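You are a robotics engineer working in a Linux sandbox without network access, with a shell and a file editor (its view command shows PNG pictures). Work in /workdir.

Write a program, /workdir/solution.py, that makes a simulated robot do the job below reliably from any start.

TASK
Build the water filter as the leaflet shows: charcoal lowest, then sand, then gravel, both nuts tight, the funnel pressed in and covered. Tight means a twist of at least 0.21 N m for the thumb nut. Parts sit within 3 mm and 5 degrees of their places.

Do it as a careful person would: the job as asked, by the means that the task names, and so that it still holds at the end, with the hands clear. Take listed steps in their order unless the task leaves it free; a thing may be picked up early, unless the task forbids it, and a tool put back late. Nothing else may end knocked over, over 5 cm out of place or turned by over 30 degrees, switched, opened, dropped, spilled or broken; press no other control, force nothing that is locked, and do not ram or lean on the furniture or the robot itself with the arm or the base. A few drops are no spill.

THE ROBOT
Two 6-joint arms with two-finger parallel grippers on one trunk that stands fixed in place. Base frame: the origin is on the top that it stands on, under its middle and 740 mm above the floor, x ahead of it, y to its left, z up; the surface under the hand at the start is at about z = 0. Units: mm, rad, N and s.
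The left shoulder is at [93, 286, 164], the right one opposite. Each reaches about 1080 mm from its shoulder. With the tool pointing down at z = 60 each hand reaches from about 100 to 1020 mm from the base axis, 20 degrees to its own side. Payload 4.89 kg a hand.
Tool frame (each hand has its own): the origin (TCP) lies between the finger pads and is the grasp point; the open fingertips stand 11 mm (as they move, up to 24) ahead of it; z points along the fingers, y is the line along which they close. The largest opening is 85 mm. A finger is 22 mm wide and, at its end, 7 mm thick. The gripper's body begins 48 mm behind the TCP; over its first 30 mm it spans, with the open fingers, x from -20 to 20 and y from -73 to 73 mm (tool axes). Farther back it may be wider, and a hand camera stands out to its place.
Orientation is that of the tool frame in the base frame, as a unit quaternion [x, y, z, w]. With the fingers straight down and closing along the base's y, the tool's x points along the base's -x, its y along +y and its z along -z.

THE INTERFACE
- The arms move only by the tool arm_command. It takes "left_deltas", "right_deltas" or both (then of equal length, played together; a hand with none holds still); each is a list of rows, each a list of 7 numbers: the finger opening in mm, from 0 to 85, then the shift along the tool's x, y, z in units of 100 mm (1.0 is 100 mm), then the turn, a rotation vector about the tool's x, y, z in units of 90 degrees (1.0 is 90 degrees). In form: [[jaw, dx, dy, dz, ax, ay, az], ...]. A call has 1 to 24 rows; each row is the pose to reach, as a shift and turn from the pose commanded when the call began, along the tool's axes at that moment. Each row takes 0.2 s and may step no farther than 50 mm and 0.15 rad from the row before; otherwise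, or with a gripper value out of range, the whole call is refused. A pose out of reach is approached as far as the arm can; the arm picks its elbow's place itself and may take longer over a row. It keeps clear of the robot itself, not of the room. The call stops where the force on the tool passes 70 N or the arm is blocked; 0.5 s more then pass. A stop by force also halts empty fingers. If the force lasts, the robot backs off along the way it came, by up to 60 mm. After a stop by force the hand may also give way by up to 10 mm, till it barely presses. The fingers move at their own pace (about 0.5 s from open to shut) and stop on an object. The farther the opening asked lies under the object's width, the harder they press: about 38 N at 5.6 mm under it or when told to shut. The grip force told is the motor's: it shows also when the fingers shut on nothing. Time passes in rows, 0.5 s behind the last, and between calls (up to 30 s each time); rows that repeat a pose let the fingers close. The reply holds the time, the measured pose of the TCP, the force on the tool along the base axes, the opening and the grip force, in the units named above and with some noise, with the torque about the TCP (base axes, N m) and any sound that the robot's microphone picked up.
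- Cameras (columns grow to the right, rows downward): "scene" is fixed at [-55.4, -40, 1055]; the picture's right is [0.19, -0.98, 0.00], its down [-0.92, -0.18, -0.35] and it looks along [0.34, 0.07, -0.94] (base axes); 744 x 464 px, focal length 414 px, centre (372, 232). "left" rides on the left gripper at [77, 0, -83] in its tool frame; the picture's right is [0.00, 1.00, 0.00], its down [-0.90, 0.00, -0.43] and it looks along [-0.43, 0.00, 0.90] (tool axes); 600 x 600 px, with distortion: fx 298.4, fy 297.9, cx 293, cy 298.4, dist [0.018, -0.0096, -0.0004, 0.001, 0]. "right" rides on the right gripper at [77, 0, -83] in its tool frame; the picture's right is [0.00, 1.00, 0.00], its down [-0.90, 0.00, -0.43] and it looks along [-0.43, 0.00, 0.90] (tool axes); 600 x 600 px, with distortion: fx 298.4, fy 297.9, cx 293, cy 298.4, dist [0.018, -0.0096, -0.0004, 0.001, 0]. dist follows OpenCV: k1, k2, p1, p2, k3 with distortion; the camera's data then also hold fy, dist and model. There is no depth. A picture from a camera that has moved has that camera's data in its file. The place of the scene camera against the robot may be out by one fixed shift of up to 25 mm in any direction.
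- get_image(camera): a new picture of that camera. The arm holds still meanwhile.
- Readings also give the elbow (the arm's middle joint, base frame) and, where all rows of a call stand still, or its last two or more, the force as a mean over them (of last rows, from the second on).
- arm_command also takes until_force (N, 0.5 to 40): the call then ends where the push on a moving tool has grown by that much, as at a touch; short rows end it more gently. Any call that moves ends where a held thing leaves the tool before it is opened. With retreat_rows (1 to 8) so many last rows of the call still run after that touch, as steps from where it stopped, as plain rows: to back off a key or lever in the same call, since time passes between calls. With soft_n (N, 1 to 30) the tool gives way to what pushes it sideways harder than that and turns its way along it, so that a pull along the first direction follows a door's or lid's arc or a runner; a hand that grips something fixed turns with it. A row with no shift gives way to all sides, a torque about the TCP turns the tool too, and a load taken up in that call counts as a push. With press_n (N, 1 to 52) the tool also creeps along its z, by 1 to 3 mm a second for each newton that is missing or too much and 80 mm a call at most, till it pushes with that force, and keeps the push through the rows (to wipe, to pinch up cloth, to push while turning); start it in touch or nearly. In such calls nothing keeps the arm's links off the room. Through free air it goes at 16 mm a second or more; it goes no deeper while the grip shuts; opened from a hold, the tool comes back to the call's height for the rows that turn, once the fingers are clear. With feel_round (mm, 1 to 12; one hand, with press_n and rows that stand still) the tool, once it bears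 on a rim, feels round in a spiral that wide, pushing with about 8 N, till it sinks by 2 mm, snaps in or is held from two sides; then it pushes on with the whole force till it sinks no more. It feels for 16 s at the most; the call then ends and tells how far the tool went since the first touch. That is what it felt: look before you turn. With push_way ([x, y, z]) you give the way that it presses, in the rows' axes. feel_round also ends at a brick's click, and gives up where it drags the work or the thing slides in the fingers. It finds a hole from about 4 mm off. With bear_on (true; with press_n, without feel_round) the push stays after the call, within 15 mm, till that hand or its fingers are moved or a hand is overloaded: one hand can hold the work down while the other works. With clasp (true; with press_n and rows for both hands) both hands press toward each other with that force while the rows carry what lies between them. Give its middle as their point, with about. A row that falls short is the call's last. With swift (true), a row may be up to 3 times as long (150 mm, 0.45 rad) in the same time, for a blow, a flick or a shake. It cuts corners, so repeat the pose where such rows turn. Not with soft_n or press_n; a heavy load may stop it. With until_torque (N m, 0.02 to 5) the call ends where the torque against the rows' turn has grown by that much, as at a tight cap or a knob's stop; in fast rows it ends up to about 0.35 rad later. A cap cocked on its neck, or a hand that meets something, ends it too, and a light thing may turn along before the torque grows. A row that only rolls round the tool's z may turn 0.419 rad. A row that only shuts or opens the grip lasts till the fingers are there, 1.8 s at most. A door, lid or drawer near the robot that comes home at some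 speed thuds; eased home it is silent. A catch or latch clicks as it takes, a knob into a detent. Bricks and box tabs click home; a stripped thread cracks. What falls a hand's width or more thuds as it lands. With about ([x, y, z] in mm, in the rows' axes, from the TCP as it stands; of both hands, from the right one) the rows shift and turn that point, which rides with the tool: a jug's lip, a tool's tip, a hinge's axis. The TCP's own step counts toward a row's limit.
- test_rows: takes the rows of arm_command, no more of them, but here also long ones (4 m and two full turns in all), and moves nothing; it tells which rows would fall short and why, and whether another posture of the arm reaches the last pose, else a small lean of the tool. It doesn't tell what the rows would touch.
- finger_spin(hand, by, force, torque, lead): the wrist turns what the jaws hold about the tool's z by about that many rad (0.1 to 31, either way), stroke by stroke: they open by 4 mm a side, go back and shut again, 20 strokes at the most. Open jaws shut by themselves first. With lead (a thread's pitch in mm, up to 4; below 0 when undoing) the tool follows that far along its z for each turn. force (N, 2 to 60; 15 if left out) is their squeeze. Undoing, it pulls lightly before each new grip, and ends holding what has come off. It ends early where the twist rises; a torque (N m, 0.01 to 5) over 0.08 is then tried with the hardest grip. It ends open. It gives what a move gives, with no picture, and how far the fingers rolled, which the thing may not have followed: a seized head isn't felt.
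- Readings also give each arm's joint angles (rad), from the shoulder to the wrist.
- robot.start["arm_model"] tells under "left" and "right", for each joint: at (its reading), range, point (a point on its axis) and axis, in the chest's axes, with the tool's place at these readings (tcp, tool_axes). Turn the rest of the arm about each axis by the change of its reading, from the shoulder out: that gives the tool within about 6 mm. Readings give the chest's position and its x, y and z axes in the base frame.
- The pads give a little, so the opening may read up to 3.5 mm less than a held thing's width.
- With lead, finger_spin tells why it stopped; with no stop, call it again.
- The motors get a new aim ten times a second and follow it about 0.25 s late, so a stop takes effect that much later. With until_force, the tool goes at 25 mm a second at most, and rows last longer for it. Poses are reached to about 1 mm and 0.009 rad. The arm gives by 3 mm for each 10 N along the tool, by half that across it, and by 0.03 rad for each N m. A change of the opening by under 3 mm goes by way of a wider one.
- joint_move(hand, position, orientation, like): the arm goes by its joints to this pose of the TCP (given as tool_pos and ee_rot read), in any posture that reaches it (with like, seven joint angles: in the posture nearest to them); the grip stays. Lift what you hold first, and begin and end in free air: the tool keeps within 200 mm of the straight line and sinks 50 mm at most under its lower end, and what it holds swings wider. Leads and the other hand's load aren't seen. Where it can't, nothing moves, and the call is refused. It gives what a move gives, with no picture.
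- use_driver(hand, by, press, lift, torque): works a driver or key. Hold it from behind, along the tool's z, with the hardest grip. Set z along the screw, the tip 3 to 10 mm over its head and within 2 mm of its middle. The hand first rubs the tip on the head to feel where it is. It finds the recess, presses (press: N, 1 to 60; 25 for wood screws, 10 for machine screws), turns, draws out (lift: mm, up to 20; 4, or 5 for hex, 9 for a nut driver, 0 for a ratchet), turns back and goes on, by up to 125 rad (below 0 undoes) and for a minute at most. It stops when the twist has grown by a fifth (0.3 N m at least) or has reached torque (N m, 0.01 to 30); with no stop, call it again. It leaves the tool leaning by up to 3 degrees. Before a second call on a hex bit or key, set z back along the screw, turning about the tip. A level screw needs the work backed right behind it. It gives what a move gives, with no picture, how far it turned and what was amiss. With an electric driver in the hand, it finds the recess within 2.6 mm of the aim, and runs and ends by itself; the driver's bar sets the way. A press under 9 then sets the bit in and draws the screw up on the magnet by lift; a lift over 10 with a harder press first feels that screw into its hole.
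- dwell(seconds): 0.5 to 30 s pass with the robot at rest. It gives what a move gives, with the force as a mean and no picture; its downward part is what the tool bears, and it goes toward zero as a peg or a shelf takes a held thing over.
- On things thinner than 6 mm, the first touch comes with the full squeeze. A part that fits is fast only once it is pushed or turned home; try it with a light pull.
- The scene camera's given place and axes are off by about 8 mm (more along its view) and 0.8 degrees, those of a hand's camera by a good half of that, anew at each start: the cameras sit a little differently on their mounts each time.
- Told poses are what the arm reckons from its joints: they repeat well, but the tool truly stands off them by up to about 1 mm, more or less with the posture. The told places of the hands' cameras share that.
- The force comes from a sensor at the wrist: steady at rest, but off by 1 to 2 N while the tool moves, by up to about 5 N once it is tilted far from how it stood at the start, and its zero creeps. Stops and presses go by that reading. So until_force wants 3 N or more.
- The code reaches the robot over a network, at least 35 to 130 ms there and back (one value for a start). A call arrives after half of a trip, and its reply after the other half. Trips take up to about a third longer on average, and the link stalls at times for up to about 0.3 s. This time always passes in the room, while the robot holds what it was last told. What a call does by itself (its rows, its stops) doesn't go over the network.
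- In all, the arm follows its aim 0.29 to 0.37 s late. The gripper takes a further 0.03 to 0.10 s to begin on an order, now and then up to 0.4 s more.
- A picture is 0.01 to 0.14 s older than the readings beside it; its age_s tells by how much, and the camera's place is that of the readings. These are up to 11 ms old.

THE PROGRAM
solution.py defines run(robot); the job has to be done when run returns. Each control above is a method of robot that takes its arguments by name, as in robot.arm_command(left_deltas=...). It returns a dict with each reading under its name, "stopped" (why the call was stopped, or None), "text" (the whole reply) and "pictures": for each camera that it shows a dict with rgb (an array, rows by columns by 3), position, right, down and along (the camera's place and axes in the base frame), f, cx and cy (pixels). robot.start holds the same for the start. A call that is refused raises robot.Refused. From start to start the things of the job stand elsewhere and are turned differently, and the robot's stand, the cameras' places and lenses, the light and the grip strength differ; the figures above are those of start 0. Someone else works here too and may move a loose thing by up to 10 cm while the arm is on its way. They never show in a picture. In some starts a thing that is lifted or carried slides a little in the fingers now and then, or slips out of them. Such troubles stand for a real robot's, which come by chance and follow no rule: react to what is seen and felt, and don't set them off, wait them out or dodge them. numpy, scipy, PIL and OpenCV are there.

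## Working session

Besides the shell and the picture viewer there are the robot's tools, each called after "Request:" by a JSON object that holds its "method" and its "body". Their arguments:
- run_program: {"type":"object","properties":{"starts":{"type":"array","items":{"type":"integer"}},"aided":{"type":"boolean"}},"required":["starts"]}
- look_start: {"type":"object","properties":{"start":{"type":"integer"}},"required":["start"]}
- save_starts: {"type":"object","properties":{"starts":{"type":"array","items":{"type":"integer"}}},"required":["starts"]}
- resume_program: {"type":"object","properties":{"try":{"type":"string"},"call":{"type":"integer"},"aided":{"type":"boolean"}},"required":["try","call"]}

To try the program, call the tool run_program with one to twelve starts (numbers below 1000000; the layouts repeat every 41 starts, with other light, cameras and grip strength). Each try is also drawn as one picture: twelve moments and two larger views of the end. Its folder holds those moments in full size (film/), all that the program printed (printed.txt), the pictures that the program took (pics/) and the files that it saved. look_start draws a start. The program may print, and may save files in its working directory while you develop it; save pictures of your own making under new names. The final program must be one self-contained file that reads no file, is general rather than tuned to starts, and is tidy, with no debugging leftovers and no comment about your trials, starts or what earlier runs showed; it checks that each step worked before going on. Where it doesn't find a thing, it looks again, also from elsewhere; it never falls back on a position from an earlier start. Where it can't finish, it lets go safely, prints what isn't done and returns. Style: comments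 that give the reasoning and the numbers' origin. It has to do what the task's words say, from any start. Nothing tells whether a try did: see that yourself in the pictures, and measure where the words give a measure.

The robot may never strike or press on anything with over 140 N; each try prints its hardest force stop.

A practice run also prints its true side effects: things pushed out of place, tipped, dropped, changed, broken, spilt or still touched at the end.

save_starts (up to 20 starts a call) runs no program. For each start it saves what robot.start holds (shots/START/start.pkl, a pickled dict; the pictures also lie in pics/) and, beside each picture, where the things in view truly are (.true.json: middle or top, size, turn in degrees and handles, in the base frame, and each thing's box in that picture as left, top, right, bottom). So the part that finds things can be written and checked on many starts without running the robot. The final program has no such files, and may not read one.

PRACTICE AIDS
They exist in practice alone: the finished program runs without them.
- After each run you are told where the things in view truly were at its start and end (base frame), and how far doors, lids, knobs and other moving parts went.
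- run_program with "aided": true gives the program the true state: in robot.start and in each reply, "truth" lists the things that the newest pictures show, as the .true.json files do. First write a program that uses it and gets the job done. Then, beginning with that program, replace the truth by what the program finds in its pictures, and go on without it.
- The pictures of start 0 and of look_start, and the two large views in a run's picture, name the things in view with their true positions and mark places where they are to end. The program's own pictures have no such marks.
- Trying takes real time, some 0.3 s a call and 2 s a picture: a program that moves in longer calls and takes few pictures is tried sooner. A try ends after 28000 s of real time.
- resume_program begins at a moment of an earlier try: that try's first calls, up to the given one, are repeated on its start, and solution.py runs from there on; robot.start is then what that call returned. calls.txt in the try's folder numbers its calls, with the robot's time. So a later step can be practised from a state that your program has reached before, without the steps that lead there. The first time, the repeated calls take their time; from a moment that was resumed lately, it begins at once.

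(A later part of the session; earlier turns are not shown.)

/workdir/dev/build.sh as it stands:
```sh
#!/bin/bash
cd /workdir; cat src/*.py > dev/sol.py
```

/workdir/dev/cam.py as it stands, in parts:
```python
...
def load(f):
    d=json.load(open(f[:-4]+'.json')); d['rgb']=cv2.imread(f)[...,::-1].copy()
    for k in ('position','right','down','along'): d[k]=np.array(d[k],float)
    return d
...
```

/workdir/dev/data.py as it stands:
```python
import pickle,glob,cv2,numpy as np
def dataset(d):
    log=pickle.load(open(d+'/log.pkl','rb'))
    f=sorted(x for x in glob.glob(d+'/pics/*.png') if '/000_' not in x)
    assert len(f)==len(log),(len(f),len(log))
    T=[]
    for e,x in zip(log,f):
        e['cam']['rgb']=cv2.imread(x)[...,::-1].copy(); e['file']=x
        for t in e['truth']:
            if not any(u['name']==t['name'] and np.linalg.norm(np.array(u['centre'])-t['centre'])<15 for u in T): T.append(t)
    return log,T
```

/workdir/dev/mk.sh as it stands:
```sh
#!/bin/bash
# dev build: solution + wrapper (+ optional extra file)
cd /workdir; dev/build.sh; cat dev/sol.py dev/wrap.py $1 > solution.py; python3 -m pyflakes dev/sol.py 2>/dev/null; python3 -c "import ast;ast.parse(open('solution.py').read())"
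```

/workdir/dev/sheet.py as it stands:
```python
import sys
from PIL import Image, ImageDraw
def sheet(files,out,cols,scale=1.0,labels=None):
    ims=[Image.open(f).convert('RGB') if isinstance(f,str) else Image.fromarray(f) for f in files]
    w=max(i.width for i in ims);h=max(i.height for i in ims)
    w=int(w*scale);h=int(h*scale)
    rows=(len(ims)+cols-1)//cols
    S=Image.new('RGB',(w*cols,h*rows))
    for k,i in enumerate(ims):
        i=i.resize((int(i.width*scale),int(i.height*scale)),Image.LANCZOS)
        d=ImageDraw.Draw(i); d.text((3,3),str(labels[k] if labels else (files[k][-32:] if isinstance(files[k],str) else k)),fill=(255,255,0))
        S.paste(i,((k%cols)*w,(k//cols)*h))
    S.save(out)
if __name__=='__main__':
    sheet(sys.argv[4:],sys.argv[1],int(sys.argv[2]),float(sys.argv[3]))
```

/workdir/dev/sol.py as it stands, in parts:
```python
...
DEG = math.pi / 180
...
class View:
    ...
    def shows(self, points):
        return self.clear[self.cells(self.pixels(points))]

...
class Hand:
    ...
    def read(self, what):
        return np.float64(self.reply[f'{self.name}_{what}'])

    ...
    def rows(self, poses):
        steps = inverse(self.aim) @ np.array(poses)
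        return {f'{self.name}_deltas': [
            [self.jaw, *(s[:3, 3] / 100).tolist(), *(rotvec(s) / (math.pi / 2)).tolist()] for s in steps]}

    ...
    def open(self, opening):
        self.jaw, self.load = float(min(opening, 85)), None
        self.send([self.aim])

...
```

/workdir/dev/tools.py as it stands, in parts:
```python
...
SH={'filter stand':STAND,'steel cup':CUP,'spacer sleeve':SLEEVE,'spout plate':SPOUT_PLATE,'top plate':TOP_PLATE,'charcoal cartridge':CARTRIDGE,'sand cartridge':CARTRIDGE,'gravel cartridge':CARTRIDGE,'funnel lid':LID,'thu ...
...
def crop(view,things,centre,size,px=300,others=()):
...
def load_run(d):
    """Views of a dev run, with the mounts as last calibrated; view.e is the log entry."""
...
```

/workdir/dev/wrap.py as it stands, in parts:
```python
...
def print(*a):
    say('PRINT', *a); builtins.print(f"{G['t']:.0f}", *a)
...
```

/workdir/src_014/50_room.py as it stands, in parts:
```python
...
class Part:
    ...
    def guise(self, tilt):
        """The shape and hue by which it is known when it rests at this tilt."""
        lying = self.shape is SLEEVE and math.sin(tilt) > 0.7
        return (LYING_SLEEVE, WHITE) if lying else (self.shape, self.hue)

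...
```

```bash
cd /workdir; cat src/60_job.py
```

```text
# ---------------------------------------------------------------------------------------------
# The job. One hand works at a time while the other arm is swung back out of its way.
# ---------------------------------------------------------------------------------------------

# Where the left hand takes its pictures, as x, y and yaw; the right hand mirrors them. The first
# six show nearly all of the table from three or more sides, the others its ends and corners.
VIEWPOINTS = (((290, 300, -150), (290, 300, -90), (360, 160, -60), (430, 230, -30), (290, 230, 90),
               (290, 300, 120)),
              ((330, 520, 140), (420, 520, 60), (480, 400, 0), (480, 60, 0), (300, 120, -120),
               (330, 60, -170)))
PARKED = np.array([-2.6, -0.25, 1.45, 1.2, math.pi / 2, 0.0])
HOVER = 90.0        # this far behind a grip, the part is in the middle of the hand's picture
ROOM = 1.5          # the least gap that counts as clear of a thing whose shape is known
PITCH = 1.25        # of the rods' M8 thread
TORQUE = 0.3        # the task's 0.21 N m, with a margin for the wrist sensor's errors
TRIES = 12


@dataclass
class Grip:
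    hand: Hand
    width: float
    opening: int        # on the way to it
    pose: np.ndarray    # of the tool in the part's frame


def fouls(part, tool, opening):
    """Whether the hand, at this pose in the part's frame, would pass through the part."""
    return Thing(gripper(opening), tool).distance(part.shape.skin).min() < 0


def floor_gap(tool, opening):
    return apply(tool, gripper(opening).skin)[:, 2].min()


def best_release(part, held, width):
    """The best tilt at which a part can be let go on the table at the origin, and the tool's pose
    for that. held is the part's pose in the tool's frame. It may fall the last 6 mm."""
    closing = unit(held[1, :3] * (1, 1, 0))
    for tilt in part.releases:
        attitudes = (turn(*closing * tilt * DEG), turn(*closing * -tilt * DEG))
        tool = min((grounded(part.shape, a) @ a @ inverse(held) for a in attitudes), key=lambda t: t[2, 2])
        lift = max(ROOM - floor_gap(tool, round(width)), 0)
        if tool[2, 2] < -0.15 and lift < 6:
            return tilt, shift(0, 0, lift) @ tool
    return None, None


class Job:
    def __init__(self, robot):
        self.robot = robot
        self.hands = (Hand(robot, 'left', 1), Hand(robot, 'right', -1))
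        self.hand = self.hands[0]
        self.table = Table()
        self.in_doubt = True        # whether things may be other than the last survey showed
        self.fastened, self.failed_grips = set(), []

    # ----- Room to move -----

    def gap(self, hand, tool, opening, things, load=None, margin=0):
        """The least room that the arm, the hand and its load have at this pose, beyond a margin
        round the things."""
        angles = hand.linkage.joints(tool)
        if angles is None:
            return -math.inf
        links = hand.linkage.capsules(angles)
        parked = next(h for h in self.hands if h is not hand).linkage.capsules(PARKED)
        bodies = [Thing(gripper(opening), tool)] + ([Thing(load.shape, tool @ load.pose)] if load else [])
        skin = np.concatenate([body.skin for body in bodies])
        (wrist, wrist_girth), (arm, arm_girth) = beads(links[5:]), beads(links[2:])
        # The robot blocks a move that comes within some 40 mm of its arms' capsules.
        gaps = [capsule_distance(skin[::3], np.vstack([links[:4], parked])).min() - 42,
                (capsule_distance(wrist, links[:3]) - wrist_girth).min() - 42,
                (capsule_distance(arm, parked) - arm_girth).min() - 42,
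                capsule_distance(skin[::3], MAST).min() - 5,
                (capsule_distance(arm, MAST) - arm_girth).min() - PADDING,
                WALL_X - max(skin[:, 0].max(), (arm[:, 0] + arm_girth).max() + PADDING),
                (arm[:, 2] - arm_girth).min() - PADDING,
                # The table's height is known far better than any thing's place.
                4 * bodies[0].skin[:, 2].min()]
        for thing in things:
            for body in bodies:
                near = thing.skin[norm(thing.skin - body.middle) < body.shape.reach + 20]
                if len(near):
                    gaps.append(body.distance(near).min() - margin)
            if capsule_distance(thing.middle[None], links[4:7])[0] < thing.shape.reach + 2 * PADDING:
                gaps.append(capsule_distance(thing.skin[::4], links[4:7]).min() - PADDING - margin)
        return min(gaps)

    def intrusion(self, hand, tool, opening, load=None):
        """How deep the points of the hand, its load and the forearm lie under the relief."""
        points, girth = beads(hand.linkage.capsules(hand.linkage.joints(tool))[4:7])
        rims = [points + (girth[:, None] + PADDING) * way for way in (*np.eye(3)[:2], *-np.eye(3))]
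        skins = [gripper(opening).skin] + ([load.skin] if load else [])
        return self.table.relief.depth(np.concatenate([apply(tool, np.concatenate(skins)), *rims]))

    def risk(self, hand, tool, opening):
        """About 1 with the fingertips among low clutter, 20 with the wrist 10 mm into the leaflet."""
        return 4 * np.maximum(self.intrusion(hand, tool, opening), 0).mean()

    def climb(self, tool, level, opening):
        """Where the tool rises to be at a level: straight above, or else farther in or out if the
        arm can't reach so high or would meet itself. None if there is no such place."""
        hand = self.hand
        lifted = shift(0, 0, max(level - tool[2, 3], 0)) @ tool
        outward = unit((tool[:3, 3] - hand.linkage.base) * (1, 1, 0))
        for push in sorted(range(-240, 241, 30), key=abs):
            way = line(tool, pose(outward * push) @ lifted)[::-1]
            # A grip beside the arm's base may use up 8 mm of the margin that the arm has otherwise.
            if all(self.gap(hand, p, opening, self.table.things() if push else (), hand.load, 8) > -8 for p in way):
                if not push or max(self.risk(hand, p, opening) for p in way) < self.risk(hand, way[-1], opening) + 1:
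                    return way[0]
        return None

    def routes(self, start, goal, opening):
        """The ways up, across by the joints and down again that clear all things, the lowest first."""
        hand, things = self.hand, self.table.things()

        def clear(tool):
            return (self.gap(hand, tool, opening, things, hand.load, margin=15) > 0
                    and self.intrusion(hand, tool, opening, hand.load).max() < -15)

        for level in np.arange(min(start[2, 3], goal[2, 3]), 640, 30):
            ends = [self.climb(end, level, opening) for end in (start, goal)]
            if any(end is None for end in ends):
                continue
            first, last = map(hand.linkage.joints, ends)
            rough = np.array([hand.linkage.tool(q)[:3, 3] for q in np.linspace(first, last, 9)])
            turned = np.abs(last - first)[[0, 3, 4, 5]].max() + norm(rotvec(inverse(ends[0]) @ ends[1]))
            count = math.ceil(max(8 * norm(np.diff(rough, axis=0)).max() / 22, turned / 0.13, 1))
            sweep = [hand.linkage.tool(q) for q in np.linspace(first, last, 2 * math.ceil(count / 2) + 1)]
            if all(map(clear, sweep)):
                # The arm lags and would cut the corners, so they are held for two rows.
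                yield [*[ends[0]] * 2, *sweep[2::2], ends[1], goal]

    def way_to(self, goal, opening):
        """The first way that the robot can follow, direct or by way of the open middle, or None."""
        start, middle = self.hand.aim, downward(350, self.hand.side * 200, 420)
        detours = (a + b for a, b in zip(self.routes(start, middle, opening), self.routes(middle, goal, opening)))
        return next(filter(self.hand.reaches, itertools.chain(self.routes(start, goal, opening), detours)), None)

    def travel(self, goal, opening=None):
        """Takes the hand to the goal. An empty one opens as told once it is clear of things."""
        hand = self.hand
        width = opening or hand.opening
        way = self.way_to(goal, width)
        if not way:
            raise Setback('there is no free way')
        if width != hand.opening:
            hand.move(way.pop(0))
            hand.jaw = float(width)
        if self.intrusion(hand, goal, width, hand.load).max() < 0:
            hand.move(*way)
            return
        hand.move(*way[:-1])
        if hand.probe(goal):
            raise Setback('the hand met something on its way down')

    def park(self):
        self.travel(self.hand.linkage.tool(PARKED))

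    def work_with(self, hand):
        if hand is not self.hand:
            self.park()
            self.hand = hand

    def begin(self):
        """The hands start close over the leaflet: up first, then each to its own side."""
        for hand in self.hands:
            top = hand.over(400 - hand.aim[2, 3])
            hand.move(top, top, downward(450, hand.side * 450, 400))
        self.hand = self.hands[1]
        self.work_with(self.hands[0])

    # ----- Looking -----

    def survey(self, part):
        """Takes stock of the table, and from further places if the part does not turn up."""
        views = []
        for viewpoints in VIEWPOINTS * 2:
            views = views if viewpoints is VIEWPOINTS[1] else []
            self.table.relief = Relief()
            for hand in sorted(self.hands, key=lambda h: h is not self.hand):
                self.work_with(hand)
                for x, y, yaw in viewpoints:
                    self.travel(downward(x, hand.side * y, 330, hand.side * yaw * DEG, -0.25), 85)
                    views.append(hand.look())
            self.table.take_stock(list(views))
            if part in self.table.loose:
                self.in_doubt = False
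                return
        raise Lost(f'the {part.name} is not to be seen')

    def sight_loose(self, part):
        """Looks at a loose part from close by. One picture tells little of its height and tilt, so
        those stay as the survey found them. Returns by how much its place has changed."""
        table = self.table
        before = table.loose[part]
        yaw = 0.04 if part.shape.period or math.sin(before.tilt) > 0.01 else 0
        seen = locate(before.shape, [before.pose], [self.hand.look()], (4, 4, 0, 0, 0, yaw), table.things(part))
        if seen.score < max(0.6 * before.score, 0.8 * BELIEVED):
            table.doubt(part)
            raise Setback('it is not where it was')
        table.loose[part] = Thing(seen.shape, seen.pose, before.score)
        return norm(seen.middle - before.middle)

    def sight_load(self, part):
        """Sees the held part and the stand in one picture. Returns the stand as seen."""
        hand = self.hand
        view = hand.look()
        # Between the pads a part can only move in their plane, or turn about its round boss.
        pinch = view.tool @ shift(0, 0, tip_reach(hand.held_width) - 8)
        spin = 0.1 if part.shape.period else 0
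        # How deep it sits is known from the grip, and only a long part shows a small tilt.
        tilt = 0.015 if part.shape.reach > 50 else 0
        seen = locate(part.shape, [view.tool @ hand.load.pose], [view], (2.5, 1, 0, 0, tilt, spin), frame=pinch)
        # That it has slid in the fingers is believed only where it fits plainly better.
        slid = locate(part.shape, [seen.pose], [view], (4, 1, 4, 0, 0.04, spin), frame=pinch)
        if slid.score > seen.score + 0.08:
            seen = slid
        if seen.score < 0.8 * BELIEVED:
            raise Setback('it does not lie in the fingers as it should')
        hand.load = Thing(part.shape, inverse(view.tool) @ seen.pose, seen.score)
        return self.table.sight_stand([view], [seen])

    # ----- Taking a part and putting it by -----

    @staticmethod
    def clear_height(part):
        """How far over its place of rest the part is well clear of the rods and of the filter."""
        return max(ROD_TOP - part.seat[1] - part.thread, part.entry) + 28

    def best_seat(self, hand, part, held, width):
        """The room that the hand has at the best of the part's places of rest, and that place.
        held is the part's pose in the tool's frame. All of the filter stands upright, so the way
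        down is nowhere narrower than at its end."""
        if part.thread and angle_between(held[:3, 2], -UP) > 2.5 * DEG:
            return 0, None      # The wrist can only screw it down about the tool's own axis.
        things, opening = self.table.things(part), round(width + 8)
        options = []
        for seat in part.seats(part.thread):
            tool = self.table.stand.pose @ seat @ inverse(held)
            stops = tool, tool @ shift(0, 0, -BACK_OFF), shift(0, 0, self.clear_height(part)) @ tool
            gap = self.least_gap(hand, stops, opening, things)
            if gap > ROOM and tool[2, 2] < -0.4:
                roll = abs(hand.linkage.joints(tool)[5])
                options.append((min(gap, 12) - 0.3 * roll - self.risk(hand, tool, opening) / 2, gap, seat))
        return max(options, key=lambda option: option[0])[1:] if options else (0, None)

    def least_gap(self, hand, tools, opening, things, load=None):
        least = math.inf
        for tool in tools:
            least = min(least, self.gap(hand, tool, opening, things, load))
            if least < ROOM:
                break
        return least

    def grips(self, part, holds, leans):
        """The grips that the loose part's own shape and the ground under it allow."""
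        thing = self.table.loose[part]
        ground = max(thing.skin[:, 2].min(), 0) if part.shape.period == 0 else 0
        for hold, lean in itertools.product(holds, leans):
            # A part that lies may roll, and its place is less sure.
            opening = round(min(hold.width + (14 if thing.tilt < 35 * DEG else 24), 85))
            for spin in hold.spins:
                tool = thing.pose @ hold.grip(spin, lean * DEG)
                lift = max(ground + 1.2 - floor_gap(tool, round(hold.width)), 0)
                grip = inverse(thing.pose) @ shift(0, 0, lift) @ tool
                if tool[2, 2] < -0.4 and lift < 10 and not fouls(part, grip, opening):
                    for hand in self.hands:
                        yield Grip(hand, hold.width, opening, grip), (hand, hold, lean, spin * part.shape.period)

    def prospect(self, part, grip):
        """What a grip is worth for what comes after it: the most if the part can go straight to
        its seat, less if it must be put by first, and the least if that only moves it elsewhere."""
        gap = self.best_seat(grip.hand, part, inverse(grip.pose), grip.width)[0]
        if gap:
            return 6 + 2 * min(gap, 10)
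        tilt = best_release(part, inverse(grip.pose), grip.width)[0]
        if tilt is None:
            return -math.inf
        return -6 * part.releases.index(tilt) - 20 * (tilt > max(self.table.loose[part].tilt / DEG - 20, 0))

    def plan_grip(self, part):
        """The best grip for a loose part. One along its axis will mostly do; leaning ones reach a
        part that is hemmed in, and turn over one that has fallen."""
        thing, things = self.table.loose[part], self.table.things(part)
        options, prospects = [], {}
        for holds, leans in ((part.holds[:1], [0]), (part.holds, [*range(-135, 136, 15)])):
            for grip, kind in self.grips(part, holds, leans):
                hand, tool = grip.hand, thing.pose @ grip.pose
                gap = self.least_gap(hand, [tool @ shift(0, 0, -back) for back in (0, HOVER / 2, HOVER)],
                                     grip.opening, things)
                if gap < ROOM:
                    continue
                if kind not in prospects:
                    prospects[kind] = self.prospect(part, grip)
                risk = self.risk(hand, tool, grip.opening)
                if risk > 18:
                    continue
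                risk += 8 * sum(np.allclose(tool, failed, 0, (0.4, 0.4, 0.4, 10)) for failed in self.failed_grips)
                # Other things being equal: the hand at work, joints at ease, and little lean.
                _, _, elbow, _, _, roll = hand.linkage.joints(tool)
                ease = (2 * (hand is self.hand) - 0.3 * abs(roll) - 10 * max(1.2 - elbow, 0)
                        - 4 * tool[2, 2] - 7 * angle_between(grip.pose[:3, 2], -UP))
                if prospects[kind] > -math.inf:
                    options.append((prospects[kind] + min(gap, 12) - risk + ease,
                                    prospects[kind] > 0 and risk < 2, grip))
            _, good, grip = max(options, key=lambda option: option[0], default=(0, False, None))
            if good:
                break
        if grip is None:
            self.table.doubt(part)
            raise Setback('no hand can grip it where it lies')
        return grip

    def grasp(self, part):
        table = self.table
        for _ in range(3):
            grip = self.plan_grip(part)
            self.work_with(grip.hand)
            self.travel(table.loose[part].pose @ grip.pose @ shift(0, 0, -HOVER), grip.opening)
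            if self.sight_loose(part) < 6:
                break
        else:
            raise Setback('it does not stay in one place')
        hand, tool = self.hand, table.loose[part].pose @ grip.pose
        # A boss is so low that the fingertips feel for the face under it.
        boss = fouls(part, grip.pose @ shift(0, 0, 4), grip.opening)
        hand.move(tool @ shift(0, 0, 15 - HOVER))
        if hand.probe(tool @ shift(0, 0, -6)) or hand.probe(tool @ shift(0, 0, 5 * boss), 1.0):
            # They come forward as they shut.
            hand.move(hand.aim @ shift(0, 0, tip_reach(grip.opening) - tip_reach(grip.width) - 0.5))
        short = -(inverse(tool) @ hand.aim)[2, 3]
        if short > 7 or not hand.shut(grip.width):
            hand.let_go(grip.opening)
            self.failed_grips.append(tool)
            table.doubt(part)
            raise Setback('the fingers did not get hold of it')
        table.take(part)
        hand.load = Thing(part.shape, shift(0, 0, 0 if boss else short) @ inverse(grip.pose))

    def lift(self):
        """35 mm take a sleeve off its peg; no part weighs half of 10 N."""
        hand = self.hand
        if hand.probe(hand.over(35), force=10):
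            hand.let_go(hand.held_width + 8)
            raise Setback('it does not come free')

    def set_down(self, part):
        """Puts the held part on a free place in easy reach of both hands, upright if the grip allows."""
        hand, table = self.hand, self.table
        tilt, release = best_release(part, hand.load.pose, hand.held_width)
        if release is None:
            attitude = downward(0, 0, 0) @ hand.load.pose
            release = grounded(part.shape, attitude) @ downward(0, 0, 0)
        opening, things = round(min(hand.held_width + 14, 85)), table.things()
        places, room = table.relief.free_places(things)
        worth = np.minimum(room - part.shape.reach, 45) - 0.1 * norm(places - (330, 0, 0))
        for place in places[np.argsort(-worth)[:900:10]]:
            options = []
            for spin in SPINS:
                tool = pose(place) @ turn(0, 0, spin) @ release
                stops = tool, shift(0, 0, 50) @ tool, tool @ shift(0, 0, -BACK_OFF)
                gap = self.least_gap(hand, stops, opening, things, hand.load)
                if gap > 2 * ROOM and self.risk(hand, tool, opening) < 2:
                    options.append((min(gap, 15) - self.risk(hand, tool, opening), tool))
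            _, tool = max(options, key=lambda option: option[0], default=(0, None))
            if options and self.way_to(shift(0, 0, 50) @ tool, hand.opening):
                self.travel(shift(0, 0, 50) @ tool)
                where = tool @ hand.load.pose
                self.put_down(50)
                lowest = apply(where, part.shape.skin)[:, 2].min()
                table.loose[part] = Thing(part.shape, shift(0, 0, -lowest) @ where, SURE)
                if tilt != 0:
                    table.take(part)
                return
        raise Setback('there is no free place to put it')

    def put_down(self, height):
        """Lowers the load till it rests, about this far down, and lets go."""
        hand = self.hand
        if not hand.probe(hand.over(10 - height)):
            hand.probe(hand.over(-20), 1.5)
        hand.let_go(hand.held_width + 14)

    # ----- Building it in -----

    def insert(self, part):
        """Lowers the held part to its place of rest. Returns False if the grip won't do for that."""
        hand, table, clear = self.hand, self.table, self.clear_height(part)

        def over(height):
            return stand.pose @ shift(0, 0, height) @ seat @ inverse(hand.load.pose)

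        # On the way the stand may be moved, or the part turn in the fingers: then plan anew.
        for _ in range(4):
            stand, seat = table.stand, self.best_seat(hand, part, hand.load.pose, hand.held_width)[1]
            if seat is None:
                return False
            self.travel(over(clear))
            stand = self.sight_load(part)
            if (np.allclose(over(clear), hand.aim, 0, (0.04, 0.04, 0.04, 8))
                    and self.gap(hand, over(0), hand.opening + 8, table.things()) > ROOM):
                break
        else:
            return False
        hand.move(over(clear - 10))
        if hand.probe(over(part.entry + 8)):
            raise Setback('it met something over its seat')
        for spiral in (4, 6, 8):
            stand = self.sight_load(part)
            hand.move(over(part.entry + 4), step=5)
            if self.lower(part, stand.pose @ seat, spiral):
                return True
            hand.move(hand.over(over(part.entry + 8)[2, 3] - hand.aim[2, 3]), step=10)
        raise Setback('it will not go into its seat')

    def lower(self, part, rest, spiral):
        """Straight down, feeling round for the way in wherever it sticks. Returns whether it is home."""
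        hand = self.hand

        def height():
            return (inverse(rest) @ hand.aim @ hand.load.pose)[2, 3]

        for _ in range(4):
            # Slowly where it meets the filter and where it comes home; on the rods it may rub.
            for level, step, force in ((part.entry - 6, 1.5, 4), (9, 5, 12), (-10, 1.5, 5)):
                if level < height() - 1 and hand.probe(hand.over(level - height()), step, force):
                    break
            else:
                raise Setback('nothing bears it in its seat')
            # A plain push comes first: to feel round where it is already in would drag the stand.
            stuck = height()
            if stuck > 2:
                hand.press(8)
            if height() < min(0.45 * part.entry, 5):
                return True
            if height() > stuck - 4 and hand.press(8, feel_round=spiral) and height() < min(part.entry - 2, 6):
                return True
            if height() > stuck - 2:
                break
        return False

    def tighten(self, part):
        """A call screws the nut down by 4 mm at most; the fingertips keep that far over the plate."""
        hand = self.hand
        for _ in range(5):
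            room = hand.aim[2, 3] - tip_reach(hand.held_width) - part.seat[1]
            if room < 5 and not hand.load:
                hand.move(hand.over(5 - room))
            if hand.screw(TORQUE, PITCH):
                return
        raise Setback('it does not come tight')

    def press_in(self):
        """Presses the funnel home, tries it with a light pull, and presses once more."""
        hand = self.hand
        for force in (18, 28):
            hand.press(force)
            holds = hand.probe(hand.over(5), 0.6)
            hand.press(force)
            if holds:
                return
        raise Setback('it does not stay in')

    def inspect(self, part):
        """Checks by a picture that a part which was let go sits in its seat."""
        table, view = self.table, self.hand.look()
        place = table.sight_stand([view], [Thing(part.shape, table.stand.pose @ part.seats()[0])]).pose
        expected = Thing(part.shape, place @ part.seats()[0])
        seen = fit(expected, [view], (2, 2, 3, 0.04, 0.04, 0), table.things(), (6, 3, 2, 1.5))
        if seen.score < 0.8 * BELIEVED or norm(seen.middle - expected.middle) > 4 or seen.tilt > 5 * DEG:
            raise Setback('it does not sit right')

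    def advance(self, part):
        """Takes the part a step toward its seat. Returns whether it is built in."""
        height = self.table.height_in_seat(part)
        to_fasten = part.thread or part.shape is FUNNEL
        if abs(height) < 3 and (part in self.fastened or not to_fasten):
            self.table.take(part)
            return True
        self.grasp(part)
        if not -3 < height < part.thread + 3:
            self.fastened.discard(part)
            self.lift()
            if not self.insert(part):
                self.set_down(part)
                return False
        if part.thread:
            self.tighten(part)
        elif to_fasten:
            self.press_in()
        self.fastened.add(part)
        self.hand.let_go(max(self.hand.jaw, self.hand.held_width + 8))
        self.inspect(part)
        return True

    def install(self, part):
        for _ in range(TRIES):
            try:
                if self.hand.load:
                    self.set_down(part)
                if self.in_doubt or part not in self.table.loose:
                    self.survey(part)
                if self.advance(part):
                    self.table.build_in(part)
                    return True
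            except (Setback, self.robot.Refused) as setback:
                print(f'{part.name}: {setback}')
                self.in_doubt = True
            except Lost as loss:
                print(loss)
                break
        return False

    def finish(self):
        """Lets go of what is still held, where it comes to rest, and takes the hand away."""
        if self.hand.load:
            self.put_down(self.hand.aim[2, 3])
        self.park()


def run(robot):
    job = Job(robot)
    try:
        job.begin()
        for part in PARTS:
            if not job.install(part):
                break
        job.finish()
    except (Setback, robot.Refused) as setback:
        print(f'The arms stay where they are: {setback}')
    left = [part.name for part in PARTS if part not in job.table.seated]
    print(f'Not done: {", ".join(left)}' if left else 'The filter is built.')
```

```bash
cd /workdir; cat dev/wrap.py dev/smoke.py dev/fake.py dev/t9.py dev/tools.py dev/ed.py dev/lg.sh
```

```text
# ===== dev wrapper =====
import pickle, sys, time, traceback, builtins
np.set_printoptions(precision=1, suppress=True, linewidth=200)
LOG = []; TXT = []; G = {'t': 0, 'truth': [], 'job': None, 'tag': '', 'part': None}
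TN = {'cup':'steel cup','spout plate':'spout plate','charcoal':'charcoal cartridge','sand':'sand cartridge','gravel':'gravel cartridge','first sleeve':'spacer sleeve','second sleeve':'spacer sleeve','top plate':'top plate','first nut':'thumb nut','second nut':'thumb nut','funnel':'funnel','lid':'funnel lid','stand':'filter stand'}
def say(*a):
    TXT.append(f"{G['t']:6.1f} " + ' '.join(map(str, a)))
def flush():
    open('log.txt', 'w').write('\n'.join(TXT) + '\n'); pickle.dump(LOG, open('log.pkl', 'wb'))
def print(*a):
    say('PRINT', *a); builtins.print(f"{G['t']:.0f}", *a)
def vs(name, thing):
    T = [t for t in G['truth'] if t['name'] == TN[name]]
    s = f"{name} {thing.score:.2f} at {thing.middle} tilt {thing.tilt/DEG:.1f}"
    if T:
        t = min(T, key=lambda t: norm(thing.middle - t['centre']))
        s += f" | err {thing.middle - t['centre']} true tilt {t['tilt']}"
        if thing.shape.period: s += f" dyaw {wrap(heading(thing.pose) - t['yaw']*DEG, math.pi)/DEG:.1f}"
    return s
class Spy:
    def __init__(s, r): s.r = r; s.start = r.start; s.Refused = r.Refused
    def __getattr__(s, n):
        f = getattr(s.r, n)
        def call(**k):
            r = f(**k); G['t'] = r.get('time_s', G['t'])
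            if n == 'get_image':
                p = r['pictures'][k['camera']]; G['truth'] = r.get('truth', []); j = G['job']; h = j.hand
                LOG.append(dict(t=G['t'], tag=G['tag'], hand=k['camera'], cam={a: b for a, b in p.items() if a != 'rgb'}, truth=G['truth'], width=float(h.read('width')),
                    told=h.lens.told, mount=h.lens.mount, load=h.load and h.load.pose, stand=j.table.stand and j.table.stand.pose,
                    loose={q.name: t.pose for q, t in j.table.loose.items()}, seated=[q.name for q in j.table.seated],
                    taken={q.name: t for q, t in j.table.taken_from.items()}))
            elif n == 'test_rows':
                if 'fall short' in r['text']: say('    test_rows', r['text'][:200])
            else:
                ex = [l[:170] for l in r['text'].split('\n') if l and not l.startswith(('left', 'right', 'chest', 'time', 'stops so', 'head pan'))]
                if ex or k.get('press_n'):
                    h = k.get('hand') or ('left' if 'left_deltas' in k else 'right' if 'right_deltas' in k else G['job'].hand.name)
                    more = f"roll {r[h + '_joint angles'][-1]} T {r[h + '_torque']}" if n == 'finger_spin' else ''
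                    say('   ', n, {a: b for a, b in k.items() if 'deltas' not in a and a not in ('push_way', 'hand', 'by', 'lead')}, r[h + '_tool_pos'], 'F', r[h + '_wrist_force'], 'w', r[h + '_width'], more, [e.replace('the force on the tool changed by as much as was asked', 'TOUCH').split('; the commanded')[0] for e in ex])
            return r
        return call
def hook(cls, name, before=None, after=None):
    f = getattr(cls, name)
    def g(self, *a, **k):
        if before: before(self, *a)
        t = time.process_time(); r = f(self, *a, **k)
        if after: after(self, r, time.process_time() - t, *a)
        return r
    setattr(cls, name, g)
def tag(n):
    def b(self, *a):
        if a and hasattr(a[0], 'name'): G['part'] = a[0]
        G['tag'] = n + ':' + G['part'].name; say(G['tag'], 'pic', len(LOG)); flush()
    return b
for n in ('survey', 'grasp', 'insert', 'inspect', 'tighten', 'press_in', 'set_down'): hook(Job, n, tag(n))
def stock(self, r, dt, views):
    G['truth'] = [t for e in LOG[-len(views):] for t in e['truth']]
    say('stock cpu', round(dt), vs('stand', self.stand))
    for p, t in self.loose.items():
        if len(LOG) < 25 or p is G['part']: say('     ', vs(p.name, t))
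    for p in PARTS:
        if p not in self.loose and p not in self.seated: say('      MISSING', p.name, {(tuple(t['centre']), t['tilt']) for t in G['truth'] if t['name'] == TN[p.name]})
hook(Table, 'take_stock', None, stock)
hook(Table, 'calibrate', None, lambda s, r, dt, v: say('calibrate cpu', round(dt), [(inverse(h.lens.told) @ h.lens.mount)[:3, 3] for h in G['job'].hands]))
hook(Table, 'sight_stand', None, lambda s, r, dt, *a: say('    ', vs('stand', r)))
hook(Job, 'plan_grip', None, lambda s, r, dt, p: say('   grip', r.hand.name, 'w', r.width, 'spin', round(heading(r.pose @ turn(0, math.pi, 0)) / DEG), 'lean', round(angle_between(r.pose[:3, 2], -UP) / DEG),
     'tool lean', round(angle_between((s.table.loose[p].pose @ r.pose)[:3, 2], -UP) / DEG), 'risk', round(s.risk(r.hand, s.table.loose[p].pose @ r.pose, r.opening), 1), 'prospect', round(s.prospect(p, r), 1), 'cpu', round(dt, 1)))
hook(Job, 'way_to', None, lambda s, r, dt, *a: say('   route', r and round(max(p[2, 3] for p in r)), 'to', a[0][:3, 3], 'cpu', round(dt, 1)) if not r or dt > 3 or s.hand.load else None)
hook(Job, 'lower', None, lambda s, r, dt, p, rest, sp: say('     lower', r, 'height', round((inverse(rest) @ s.hand.aim @ s.hand.load.pose)[2, 3], 1)))
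hook(Hand, 'shut', None, lambda s, r, dt, w: say('     shut', s.held_width, s.read('grasp_force'), s.read('tool_pos'), 'F', s.read('wrist_force')))
_locate, _fit = locate, fit
def locate(shape, guesses, views, slack, others=(), hue=None, frame=None):
    G['in'] = True; r = _locate(shape, guesses, views, slack, others, hue, frame); G['in'] = False
    if len(views) == 1 and SOLE not in shape.solids and G['tag'].startswith(('grasp', 'insert')):
        d = (inverse(views[0].tool) @ r.pose @ inverse(guesses[0]) @ views[0].tool)
        say('     ', 'hover' if frame is None else 'slid?' if slack[2] > 3 else 'load ', vs(G['part'].name, r), 'moved', (r.middle - apply(guesses[0], shape.middle)) @ views[0].tool[:3, :3], rotvec(d) / DEG)
    return r
def fit(thing, views, slack, *a, **k):
    r = _fit(thing, views, slack, *a, **k)
    if G['tag'].startswith('inspect') and SOLE not in thing.shape.solids: say('      off', r.middle - thing.middle, vs(G['part'].name, r))
    return r
hook(Job, '__init__', None, lambda s, *a: G.update(job=s))
_run = run
def run(robot):
    try:
        _run(Spy(robot))
        if 'after' in G: G['after'](G['job'])
    except Exception as e: say(traceback.format_exc()); print('CRASH', repr(e)[:100])
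    say('end'); flush()
"""Runs solution.py offline with canned pictures and a vision that believes its priors. smoke.py start [part=tilt ...]"""
import sys,os; sys.path.insert(0,'/workdir'); 
from fake import *
import solution as S
os.chdir('/tmp'); st=int(sys.argv[1]) if len(sys.argv)>1 else 0
class F2(Fake):
    def get_image(s,camera):
        p=dict(s.start['pictures'][camera]); h=[h for h in S.G['job'].hands if h.name==camera][0]; C=s.T[camera]@h.lens.told
        p.update(position=C[:3,3],right=C[:3,0],down=C[:3,1],along=C[:3,2]); return dict(pictures={camera:p})
    def arm_command(s,**k):
        rows=k.get('left_deltas') or k.get('right_deltas'); s.w=S.G.get('gw',0) if rows[-1][0]==0 else 0
        touch=k.get('until_force')==5 or k.get('until_force')==4 and S.G['tag'].startswith('press_in')
        if touch:
            key='left_deltas' if 'left_deltas' in k else 'right_deltas'; k[key]=rows[:max(1,len(rows)-7)]
        r=Fake.arm_command(s,**k); r['time_s']=s.t; r['stopped']='touch' if touch else None; return r
    def finger_spin(s,**k): return dict(s.r,text='rose to the torque')
cache=f'/tmp/smoke{st}.pkl'
if not os.path.exists(cache):
    L,V,T=load_set(f'/workdir/runs/010_start{st}'); SV=[v for v in V if v.tag=='survey']
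    tb=Table(); tb.take_stock(SV); pickle.dump((tb.stand.pose,{p.name:t.pose for p,t in tb.loose.items()},tb.relief.heights),open(cache,'wb'))
stand,loose,heights=pickle.load(open(cache,'rb'))
def lay(p,P,tilt):
    shape=p.guise(tilt*DEG)[0]; return S.Thing(shape,shift(*P[:2,3],0)@turn(0,0,1.0)@S.resting(shape,tilt)[0],0.6)
TILT={a.split('=')[0]:int(a.split('=')[1]) for a in sys.argv[2:]}
def stock(self,views):
    if not self.loose and not self.seated:
        self.stand=S.Thing(S.STAND,stand); self.loose={S.NAMED[n]:S.Thing(S.NAMED[n].shape,P,0.6) for n,P in loose.items()}
        for n,t in TILT.items(): self.loose[S.NAMED[n]]=lay(S.NAMED[n],loose[n],t)
    for p in S.PARTS:
        if p not in self.loose and p not in self.seated:
            t=S.Thing(p.shape,self.taken_from[p]).tilt/DEG; self.loose[p]=lay(p,self.taken_from[p],0 if t<61 else round(t)); S.say('   released at',round(t))
    self.relief.heights=heights
S.Table.take_stock=stock
S._locate=lambda shape,guesses,*a:S.Thing(shape,guesses[0],0.6); S._fit=lambda thing,*a,**k:S.Thing(thing.shape,thing.pose,0.6)
S.hook(S.Job,'plan_grip',None,lambda s,r,dt,p:S.G.update(gw=r.width))
S.run(F2(st)); print(''.join(l[:150] for l in open("log.txt") if re.search('grip|PRINT|set_down|released|rror|File',l)))
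"""Offline robot: kinematics only; survey pictures come from an old dataset."""
from tools import *
import sol
class Fake:
    class Refused(Exception): pass
    def __init__(s,start):
        s.start=pickle.load(open(f'/workdir/shots/{start}/start.pkl','rb')); s.r={k:v for k,v in s.start.items()}; s.t=0
        s.T={h:pose(s.r[h+'_tool_pos'],Rotation.from_quat(s.r[h+'_ee_rot']).as_matrix()) for h in('left','right')}; s.trace=[]
    def arm_command(s,left_deltas=None,right_deltas=None,**k):
        h='left' if left_deltas else 'right'; rows=left_deltas or right_deltas; T0=prev=s.T[h]; assert 1<=len(rows)<=24
        for r in rows:
            T=T0@twist(np.r_[np.array(r[1:4])*100,np.array(r[4:])*math.pi/2]); d=inverse(prev)@T
            assert norm(d[:3,3])<=50 and norm(rotvec(d))<=0.15 and 0<=r[0]<=85,(d,r); prev=T; s.trace.append((h,T))
        s.T[h]=T; s.t+=0.2*len(rows)+0.5
        s.r=dict(s.r,stopped=None,text='',**{h+'_tool_pos':T[:3,3],h+'_ee_rot':Rotation.from_matrix(T[:3,:3]).as_quat(),h+'_width':max(rows[-1][0],s.__dict__.get('w',0))}); return s.r
    def dwell(s,seconds): s.t+=seconds; return s.r
"""t9.py run [max]: offline surveys on logged pictures; prints the candidates for lost parts"""
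from tools import *
import sol
np.set_printoptions(precision=1,suppress=True,linewidth=200)
run=sys.argv[1]
def report(tb,T,only=None):
    out=[]
    for p,f in tb.loose.items():
        if only and p.name not in only: continue
        t=nearest(T,p.name,f.middle); e=f.middle-t['centre'] if t else np.ones(3)*999
        bad=norm(e)>3.5 or abs(f.tilt/DEG-t['tilt'])>4
        out.append(f"{p.name.replace('first ','').replace('second ','')} {f.score:.2f}"+(f" !{f.middle} err{e} tilt {f.tilt/DEG:.0f}/{t and t['tilt']}" if bad else f" t{t['tilt']:.0f}"))
    print(run,'; '.join(out))
log,V=load_run(run); S=[V[i] for i in range(12)]; T=[t for v in S for t in v.e['truth']]
for v in S: v.lens.mount=v.lens.told
firsts=[i for i in range(12,len(log)) if log[i]['tag'].startswith('survey') and not log[i-1]['tag'].startswith('survey')][:int(sys.argv[2]) if sys.argv[2:] else 99]
t0=time.time(); tb=Table(); tb.take_stock(S); FIRST=dict(tb.loose); report(tb,T); print('   n',len(tb.loose),'cpu',round(time.time()-t0))
_search=sol.search
def search(*a,**k):
    r=_search(*a,**k)
    if r: print('      cands',[(round(float(t.score),2),t.middle.round().tolist(),round(t.tilt/DEG)) for t in r[:3]])
    return r
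sol.search=search
for i in firsts:
    S=[V[k] for k in range(i,i+12)]; e=S[0].e; T=[t for v in S for t in v.e['truth']]
    tb.seated=[NAMED[n] for n in e['seated']]; tb.stand=Thing(filter_shape(len(tb.seated)),e['stand'])
    tb.loose={NAMED[n]:Thing(NAMED[n].shape,P) for n,P in e['loose'].items()}
    miss=[p.name for p in PARTS if p not in tb.seated and p not in tb.loose]
    tb.taken_from={NAMED[n]:P for n,P in e['taken'].items()}
    t0=time.time(); tb.take_stock(S); print('  resurvey',i,miss,'cpu',round(time.time()-t0),'n',len(tb.loose)+len(tb.seated)); report(tb,T,miss)
import sys; sys.path.insert(0,'/workdir/dev')
import pickle,glob,time,re,json,os
from sol import *
from data import dataset
from sheet import sheet
SH={'filter stand':STAND,'steel cup':CUP,'spacer sleeve':SLEEVE,'spout plate':SPOUT_PLATE,'top plate':TOP_PLATE,'charcoal cartridge':CARTRIDGE,'sand cartridge':CARTRIDGE,'gravel cartridge':CARTRIDGE,'funnel lid':LID,'thumb nut':NUT,'funnel':FUNNEL}
def lenses(start):
    d=pickle.load(open(f'/workdir/shots/{start}/start.pkl','rb')); L={}
    for h in ('left','right'):
        L[h]=Lens(d['pictures'][h],pose(d[h+'_tool_pos'],Rotation.from_matrix(np.array(d['arm_model'][h]['tool_axes']).T).as_matrix()))
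    return L
def load_set(d):
    log,T=dataset(d); L=lenses(int(d.split('start')[-1]))
    V=[View(L[e['hand']],e['cam'],85) for e in log]
    for v,e in zip(V,log): v.tag=e['tag']; v.hand=e['hand']
    return L,V,T
def tpose(t):
    s=SH[t['name']]
    if t['name']=='leaflet': return shift(*t['centre'][:2],0)@turn(0,0,t['yaw']*DEG)@shift(0,-96,0)
    return shift(*t['centre'][:2],t['centre'][2]-t['size'][2]/2 if t['tilt'] else t['foot_top_z'][0])@turn(0,0,t['yaw']*DEG)
def crop(view,things,centre,size,px=300,others=()):
    c=view.pixels(np.array(centre,float)); d=apply(inverse(view.camera),np.array(centre,float))[2]
    s=px/(size*298/d)
    M=np.array([[s,0,px/2-s*c[0]],[0,s,px/2-s*c[1]]])
    im=cv2.warpAffine(view.rgb,M,(px,px),flags=cv2.INTER_CUBIC)
    im=(255*np.clip(im/np.percentile(im,99.5),0,1)**0.8).astype(np.uint8)
    for t in things:
        p,_=visible_edges(t,view,others)
        for q in view.pixels(apply(t.pose,p)):
            q=M@[*q,1]; cv2.circle(im,(int(round(q[0])),int(round(q[1]))),1,(0,255,0),-1)
    return im
def load_run(d):
    """Views of a dev run, with the mounts as last calibrated; view.e is the log entry."""
    if not os.path.isdir(d): d=glob.glob(f'/workdir/runs/{d}')[0]
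    log=pickle.load(open(d+'/log.pkl','rb')); f=sorted((x for x in glob.glob(d+'/pics/*.png') if '/000_' not in x),key=lambda x:int(os.path.basename(x).split('_')[0]))
    assert len(f)>=len(log),(len(f),len(log))
    L={}
    class Lazy(dict):
        def __missing__(s,i):
            e=log[i]; cam=dict(e['cam'],rgb=cv2.imread(f[i])[...,::-1].copy()); h=e['hand']
            if h not in L:
                L[h]=Lens(cam,camera_pose(cam)@inverse(e['told'])); L[h].mount=[x for x in log if x['hand']==h][-1]['mount']
            v=View(L[h],cam,e['width']); v.e=e; v.i=i; s[i]=v; return v
    V=Lazy()
    for i in range(12): V[i]
    return log,V
TN = {'cup':'steel cup','spout plate':'spout plate','charcoal':'charcoal cartridge','sand':'sand cartridge','gravel':'gravel cartridge','first sleeve':'spacer sleeve','second sleeve':'spacer sleeve','top plate':'top plate','first nut':'thumb nut','second nut':'thumb nut','funnel':'funnel','lid':'funnel lid','stand':'filter stand'}
def nearest(truth,name,p):
    T=[t for t in truth if t['name']==TN.get(name,name)]
    return min(T,key=lambda t:norm(np.subtract(t['centre'],p))) if T else None
def sub(f,a,b,n=1):
    f='/workdir/src/'+f; s=open(f).read(); assert s.count(a)>=1,(f,a); assert n==0 or s.count(a)==n,(f,a,s.count(a)); open(f,'w').write(s.replace(a,b))
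def between(f,a,b,new):
    f='/workdir/src/'+f; s=open(f).read(); i=s.index(a); j=s.index(b,i); open(f,'w').write(s[:i]+new+s[j:])
G,SH,VI,RO,HA,RM,JO='10_geom.py','20_shapes.py','30_vision.py','40_robot.py','45_hand.py','50_room.py','60_job.py'
#!/bin/bash
# lg.sh run from to : filtered log between two times
grep -v -E "^ *[0-9.]+ +(arm_command|dwell) .*\['head pan[^']*'\]$" /workdir/runs/$1/log.txt | sed -E "s/'head pan[^']*',? ?//; s/ true tilt/ tt/; s/arm_command //; s/ +/ /g" | awk -v a=$2 -v b=$3 '$1>=a && $1<=b' | grep -v -E "\\['hardest press[^']*'\\]$" | cut -c1-${4:-190}
```

```bash
cd /workdir/dev; python3 - <<'E'
s=open('fake.py').read()
if 'test_rows' not in s:
    s+="    def test_rows(s,**k): return dict(text='ok')\n"
open('fake.py','w').write(s)
s=open('smoke.py').read()
s=s.replace("s.w=S.G.get('gw',0) if rows[-1][0]==0 else 0","s.w=S.G.get('gw',0) if rows[-1][0]==S.G.get('gw',0)-10 else 0")
s=s.replace("shape=p.guise(tilt*DEG)[0];","shape=p.shape;")
s=s.replace("S._locate=lambda shape,guesses,*a:","S._locate=lambda shape,guesses,*a,**k:")
open('smoke.py','w').write(s)
E
./mk.sh; ls /tmp/smoke*.pkl; (time python3 smoke.py 0) 2>&1 | tail -30
```

```text
/tmp/smoke0.pkl
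506 The filter is built.
  69.9    grip left w 54 spin -75 lean 0 tool lean 0 risk 0.0 prospect 26 cpu 0.4
 120.3    grip left w 24 spin -135 lean 0 tool lean 0 risk 0.0 prospect 26 cpu 0.4
 163.7    grip left w 52 spin -60 lean 0 tool lean 0 risk 0.1 prospect 26 cpu 0.6
 195.3    grip left w 52 spin -60 lean 0 tool lean 0 risk 0.0 prospect 26 cpu 0.6
 224.4    grip left w 52 spin -60 lean 0 tool lean 0 risk 0.0 prospect 26 cpu 0.7
 250.9    grip left w 20 spin 45 lean 0 tool lean 0 risk 0.0 prospect 26 cpu 0.6
 283.7    grip left w 20 spin 45 lean 0 tool lean 0 risk 0.0 prospect 26 cpu 0.5
 315.1    grip left w 32 spin -45 lean 0 tool lean 0 risk 0.0 prospect 24.0 cpu 0.7
 341.7    grip left w 30 spin -60 lean 0 tool lean 0 risk 0.0 prospect 26 cpu 0.9
 365.8    grip right w 30 spin 0 lean 0 tool lean 0 risk 0.2 prospect 26 cpu 0.3
 406.1    grip left w 58 spin -60 lean 45 tool lean 23 risk 0.0 prospect 26 cpu 2.6
 457.3    grip right w 16 spin 15 lean 0 tool lean 0 risk 0.1 prospect 16.0 cpu 0.3
 506.3 PRINT The filter is built.


real	0m35.999s
user	0m35.060s
sys	0m1.089s
```

```bash
cd /workdir/dev; ls ../runs | tr '\n' ' '; cat > t21.py <<'E'
"""lists pictures with fallen parts (truth)"""
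from tools import *
for d in sorted(glob.glob('/workdir/runs/01[1-9]_start*')):
    if not os.path.exists(d+'/log.pkl'): continue
    log=pickle.load(open(d+'/log.pkl','rb')); seen={}
    for i,e in enumerate(log):
        if not isinstance(e,dict) or not e.get('tag','').startswith('survey'): continue
        for t in e['truth']:
            if t['name'] in SH and t.get('tilt',0)>35: seen.setdefault((t['name'],tuple(np.round(np.array(t['centre'])/5)*5),round(t['tilt'])),[]).append(i)
    for k,v in seen.items(): print(os.path.basename(d),k[0],[int(x) for x in k[1]],k[2],v[0],v[-1],len(v))
E
python3 t21.py
```

```text
002_start1 004_start2 005_start2 006_start2 007_start2 008_start35 009_start35 010_start0 010_start12 010_start13 010_start22 010_start25 010_start7 011_start31 012_start0 012_start12 012_start2 012_start22 013_start0 013_start2 013_start22 014_start0 014_start16 014_start18 014_start2 014_start21 014_start23 014_start25 014_start28 014_start3 014_start34 014_start35 014_start7 015_start25 016_start25 012_start0 funnel [270, 370, 20] 62 0 0 1
013_start0 funnel [270, 370, 20] 62 0 72 36
013_start0 spacer sleeve [185, 65, 10] 90 61 72 12
014_start0 funnel [270, 370, 20] 62 0 11 12
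014_start18 funnel [425, 110, 20] 61 0 11 12
014_start18 funnel [230, -40, 20] 61 53 64 12
014_start23 spacer sleeve [335, 20, 10] 90 40 51 12
014_start23 spacer sleeve [335, -125, 10] 90 53 142 84
014_start28 sand cartridge [-740, -790, -715] 90 35 226 192
014_start3 spacer sleeve [300, -95, 10] 90 51 62 12
014_start35 steel cup [235, -95, 25] 90 13 37 24
014_start35 steel cup [430, 80, 25] 180 41 52 12
014_start35 steel cup [430, 65, 25] 90 54 65 12
014_start35 steel cup [430, 70, 25] 180 68 79 12
```

```bash
cd /workdir/dev; cat > t22.py <<'E'
from tools import *
ims=[]
for run,a in (('013_start0',61),('014_start23',40),('014_start23',53),('014_start3',51)):
    log,V=load_run(run); S=[V[i] for i in range(a,a+12)]
    T=[t for v in S for t in v.e['truth'] if t['name']=='spacer sleeve' and t['tilt']>80]; t=T[0]; print({k:t[k] for k in t if k!='box'})
    row=[crop(v,[],t['centre'],150,200) for v in S if v.shows(np.array([t['centre']],float))[0]][:7]
    row+= [np.zeros((200,200,3),np.uint8)]*(7-len(row)); ims.append(np.hstack(row))
cv2.imwrite('/workdir/view/a.png',np.vstack(ims)[...,::-1])
E
python3 t22.py
```

```text
{'name': 'spacer sleeve', 'centre': [187.0, 66.0, 9.0], 'size': [20.0, 20.0, 108.0], 'yaw': 130.0, 'tilt': 90, 'foot_top_z': [-4.0, 22.0]}
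{'name': 'spacer sleeve', 'centre': [333.0, 21.0, 9.0], 'size': [20.0, 20.0, 108.0], 'yaw': -13.0, 'tilt': 90, 'foot_top_z': [-4.0, 22.0]}
{'name': 'spacer sleeve', 'centre': [334.0, -126.0, 9.0], 'size': [20.0, 20.0, 108.0], 'yaw': 0.0, 'tilt': 90, 'foot_top_z': [-4.0, 22.0]}
{'name': 'spacer sleeve', 'centre': [301.0, -94.0, 9.0], 'size': [20.0, 20.0, 108.0], 'yaw': 60.0, 'tilt': 90, 'foot_top_z': [-4.0, 22.0]}
```

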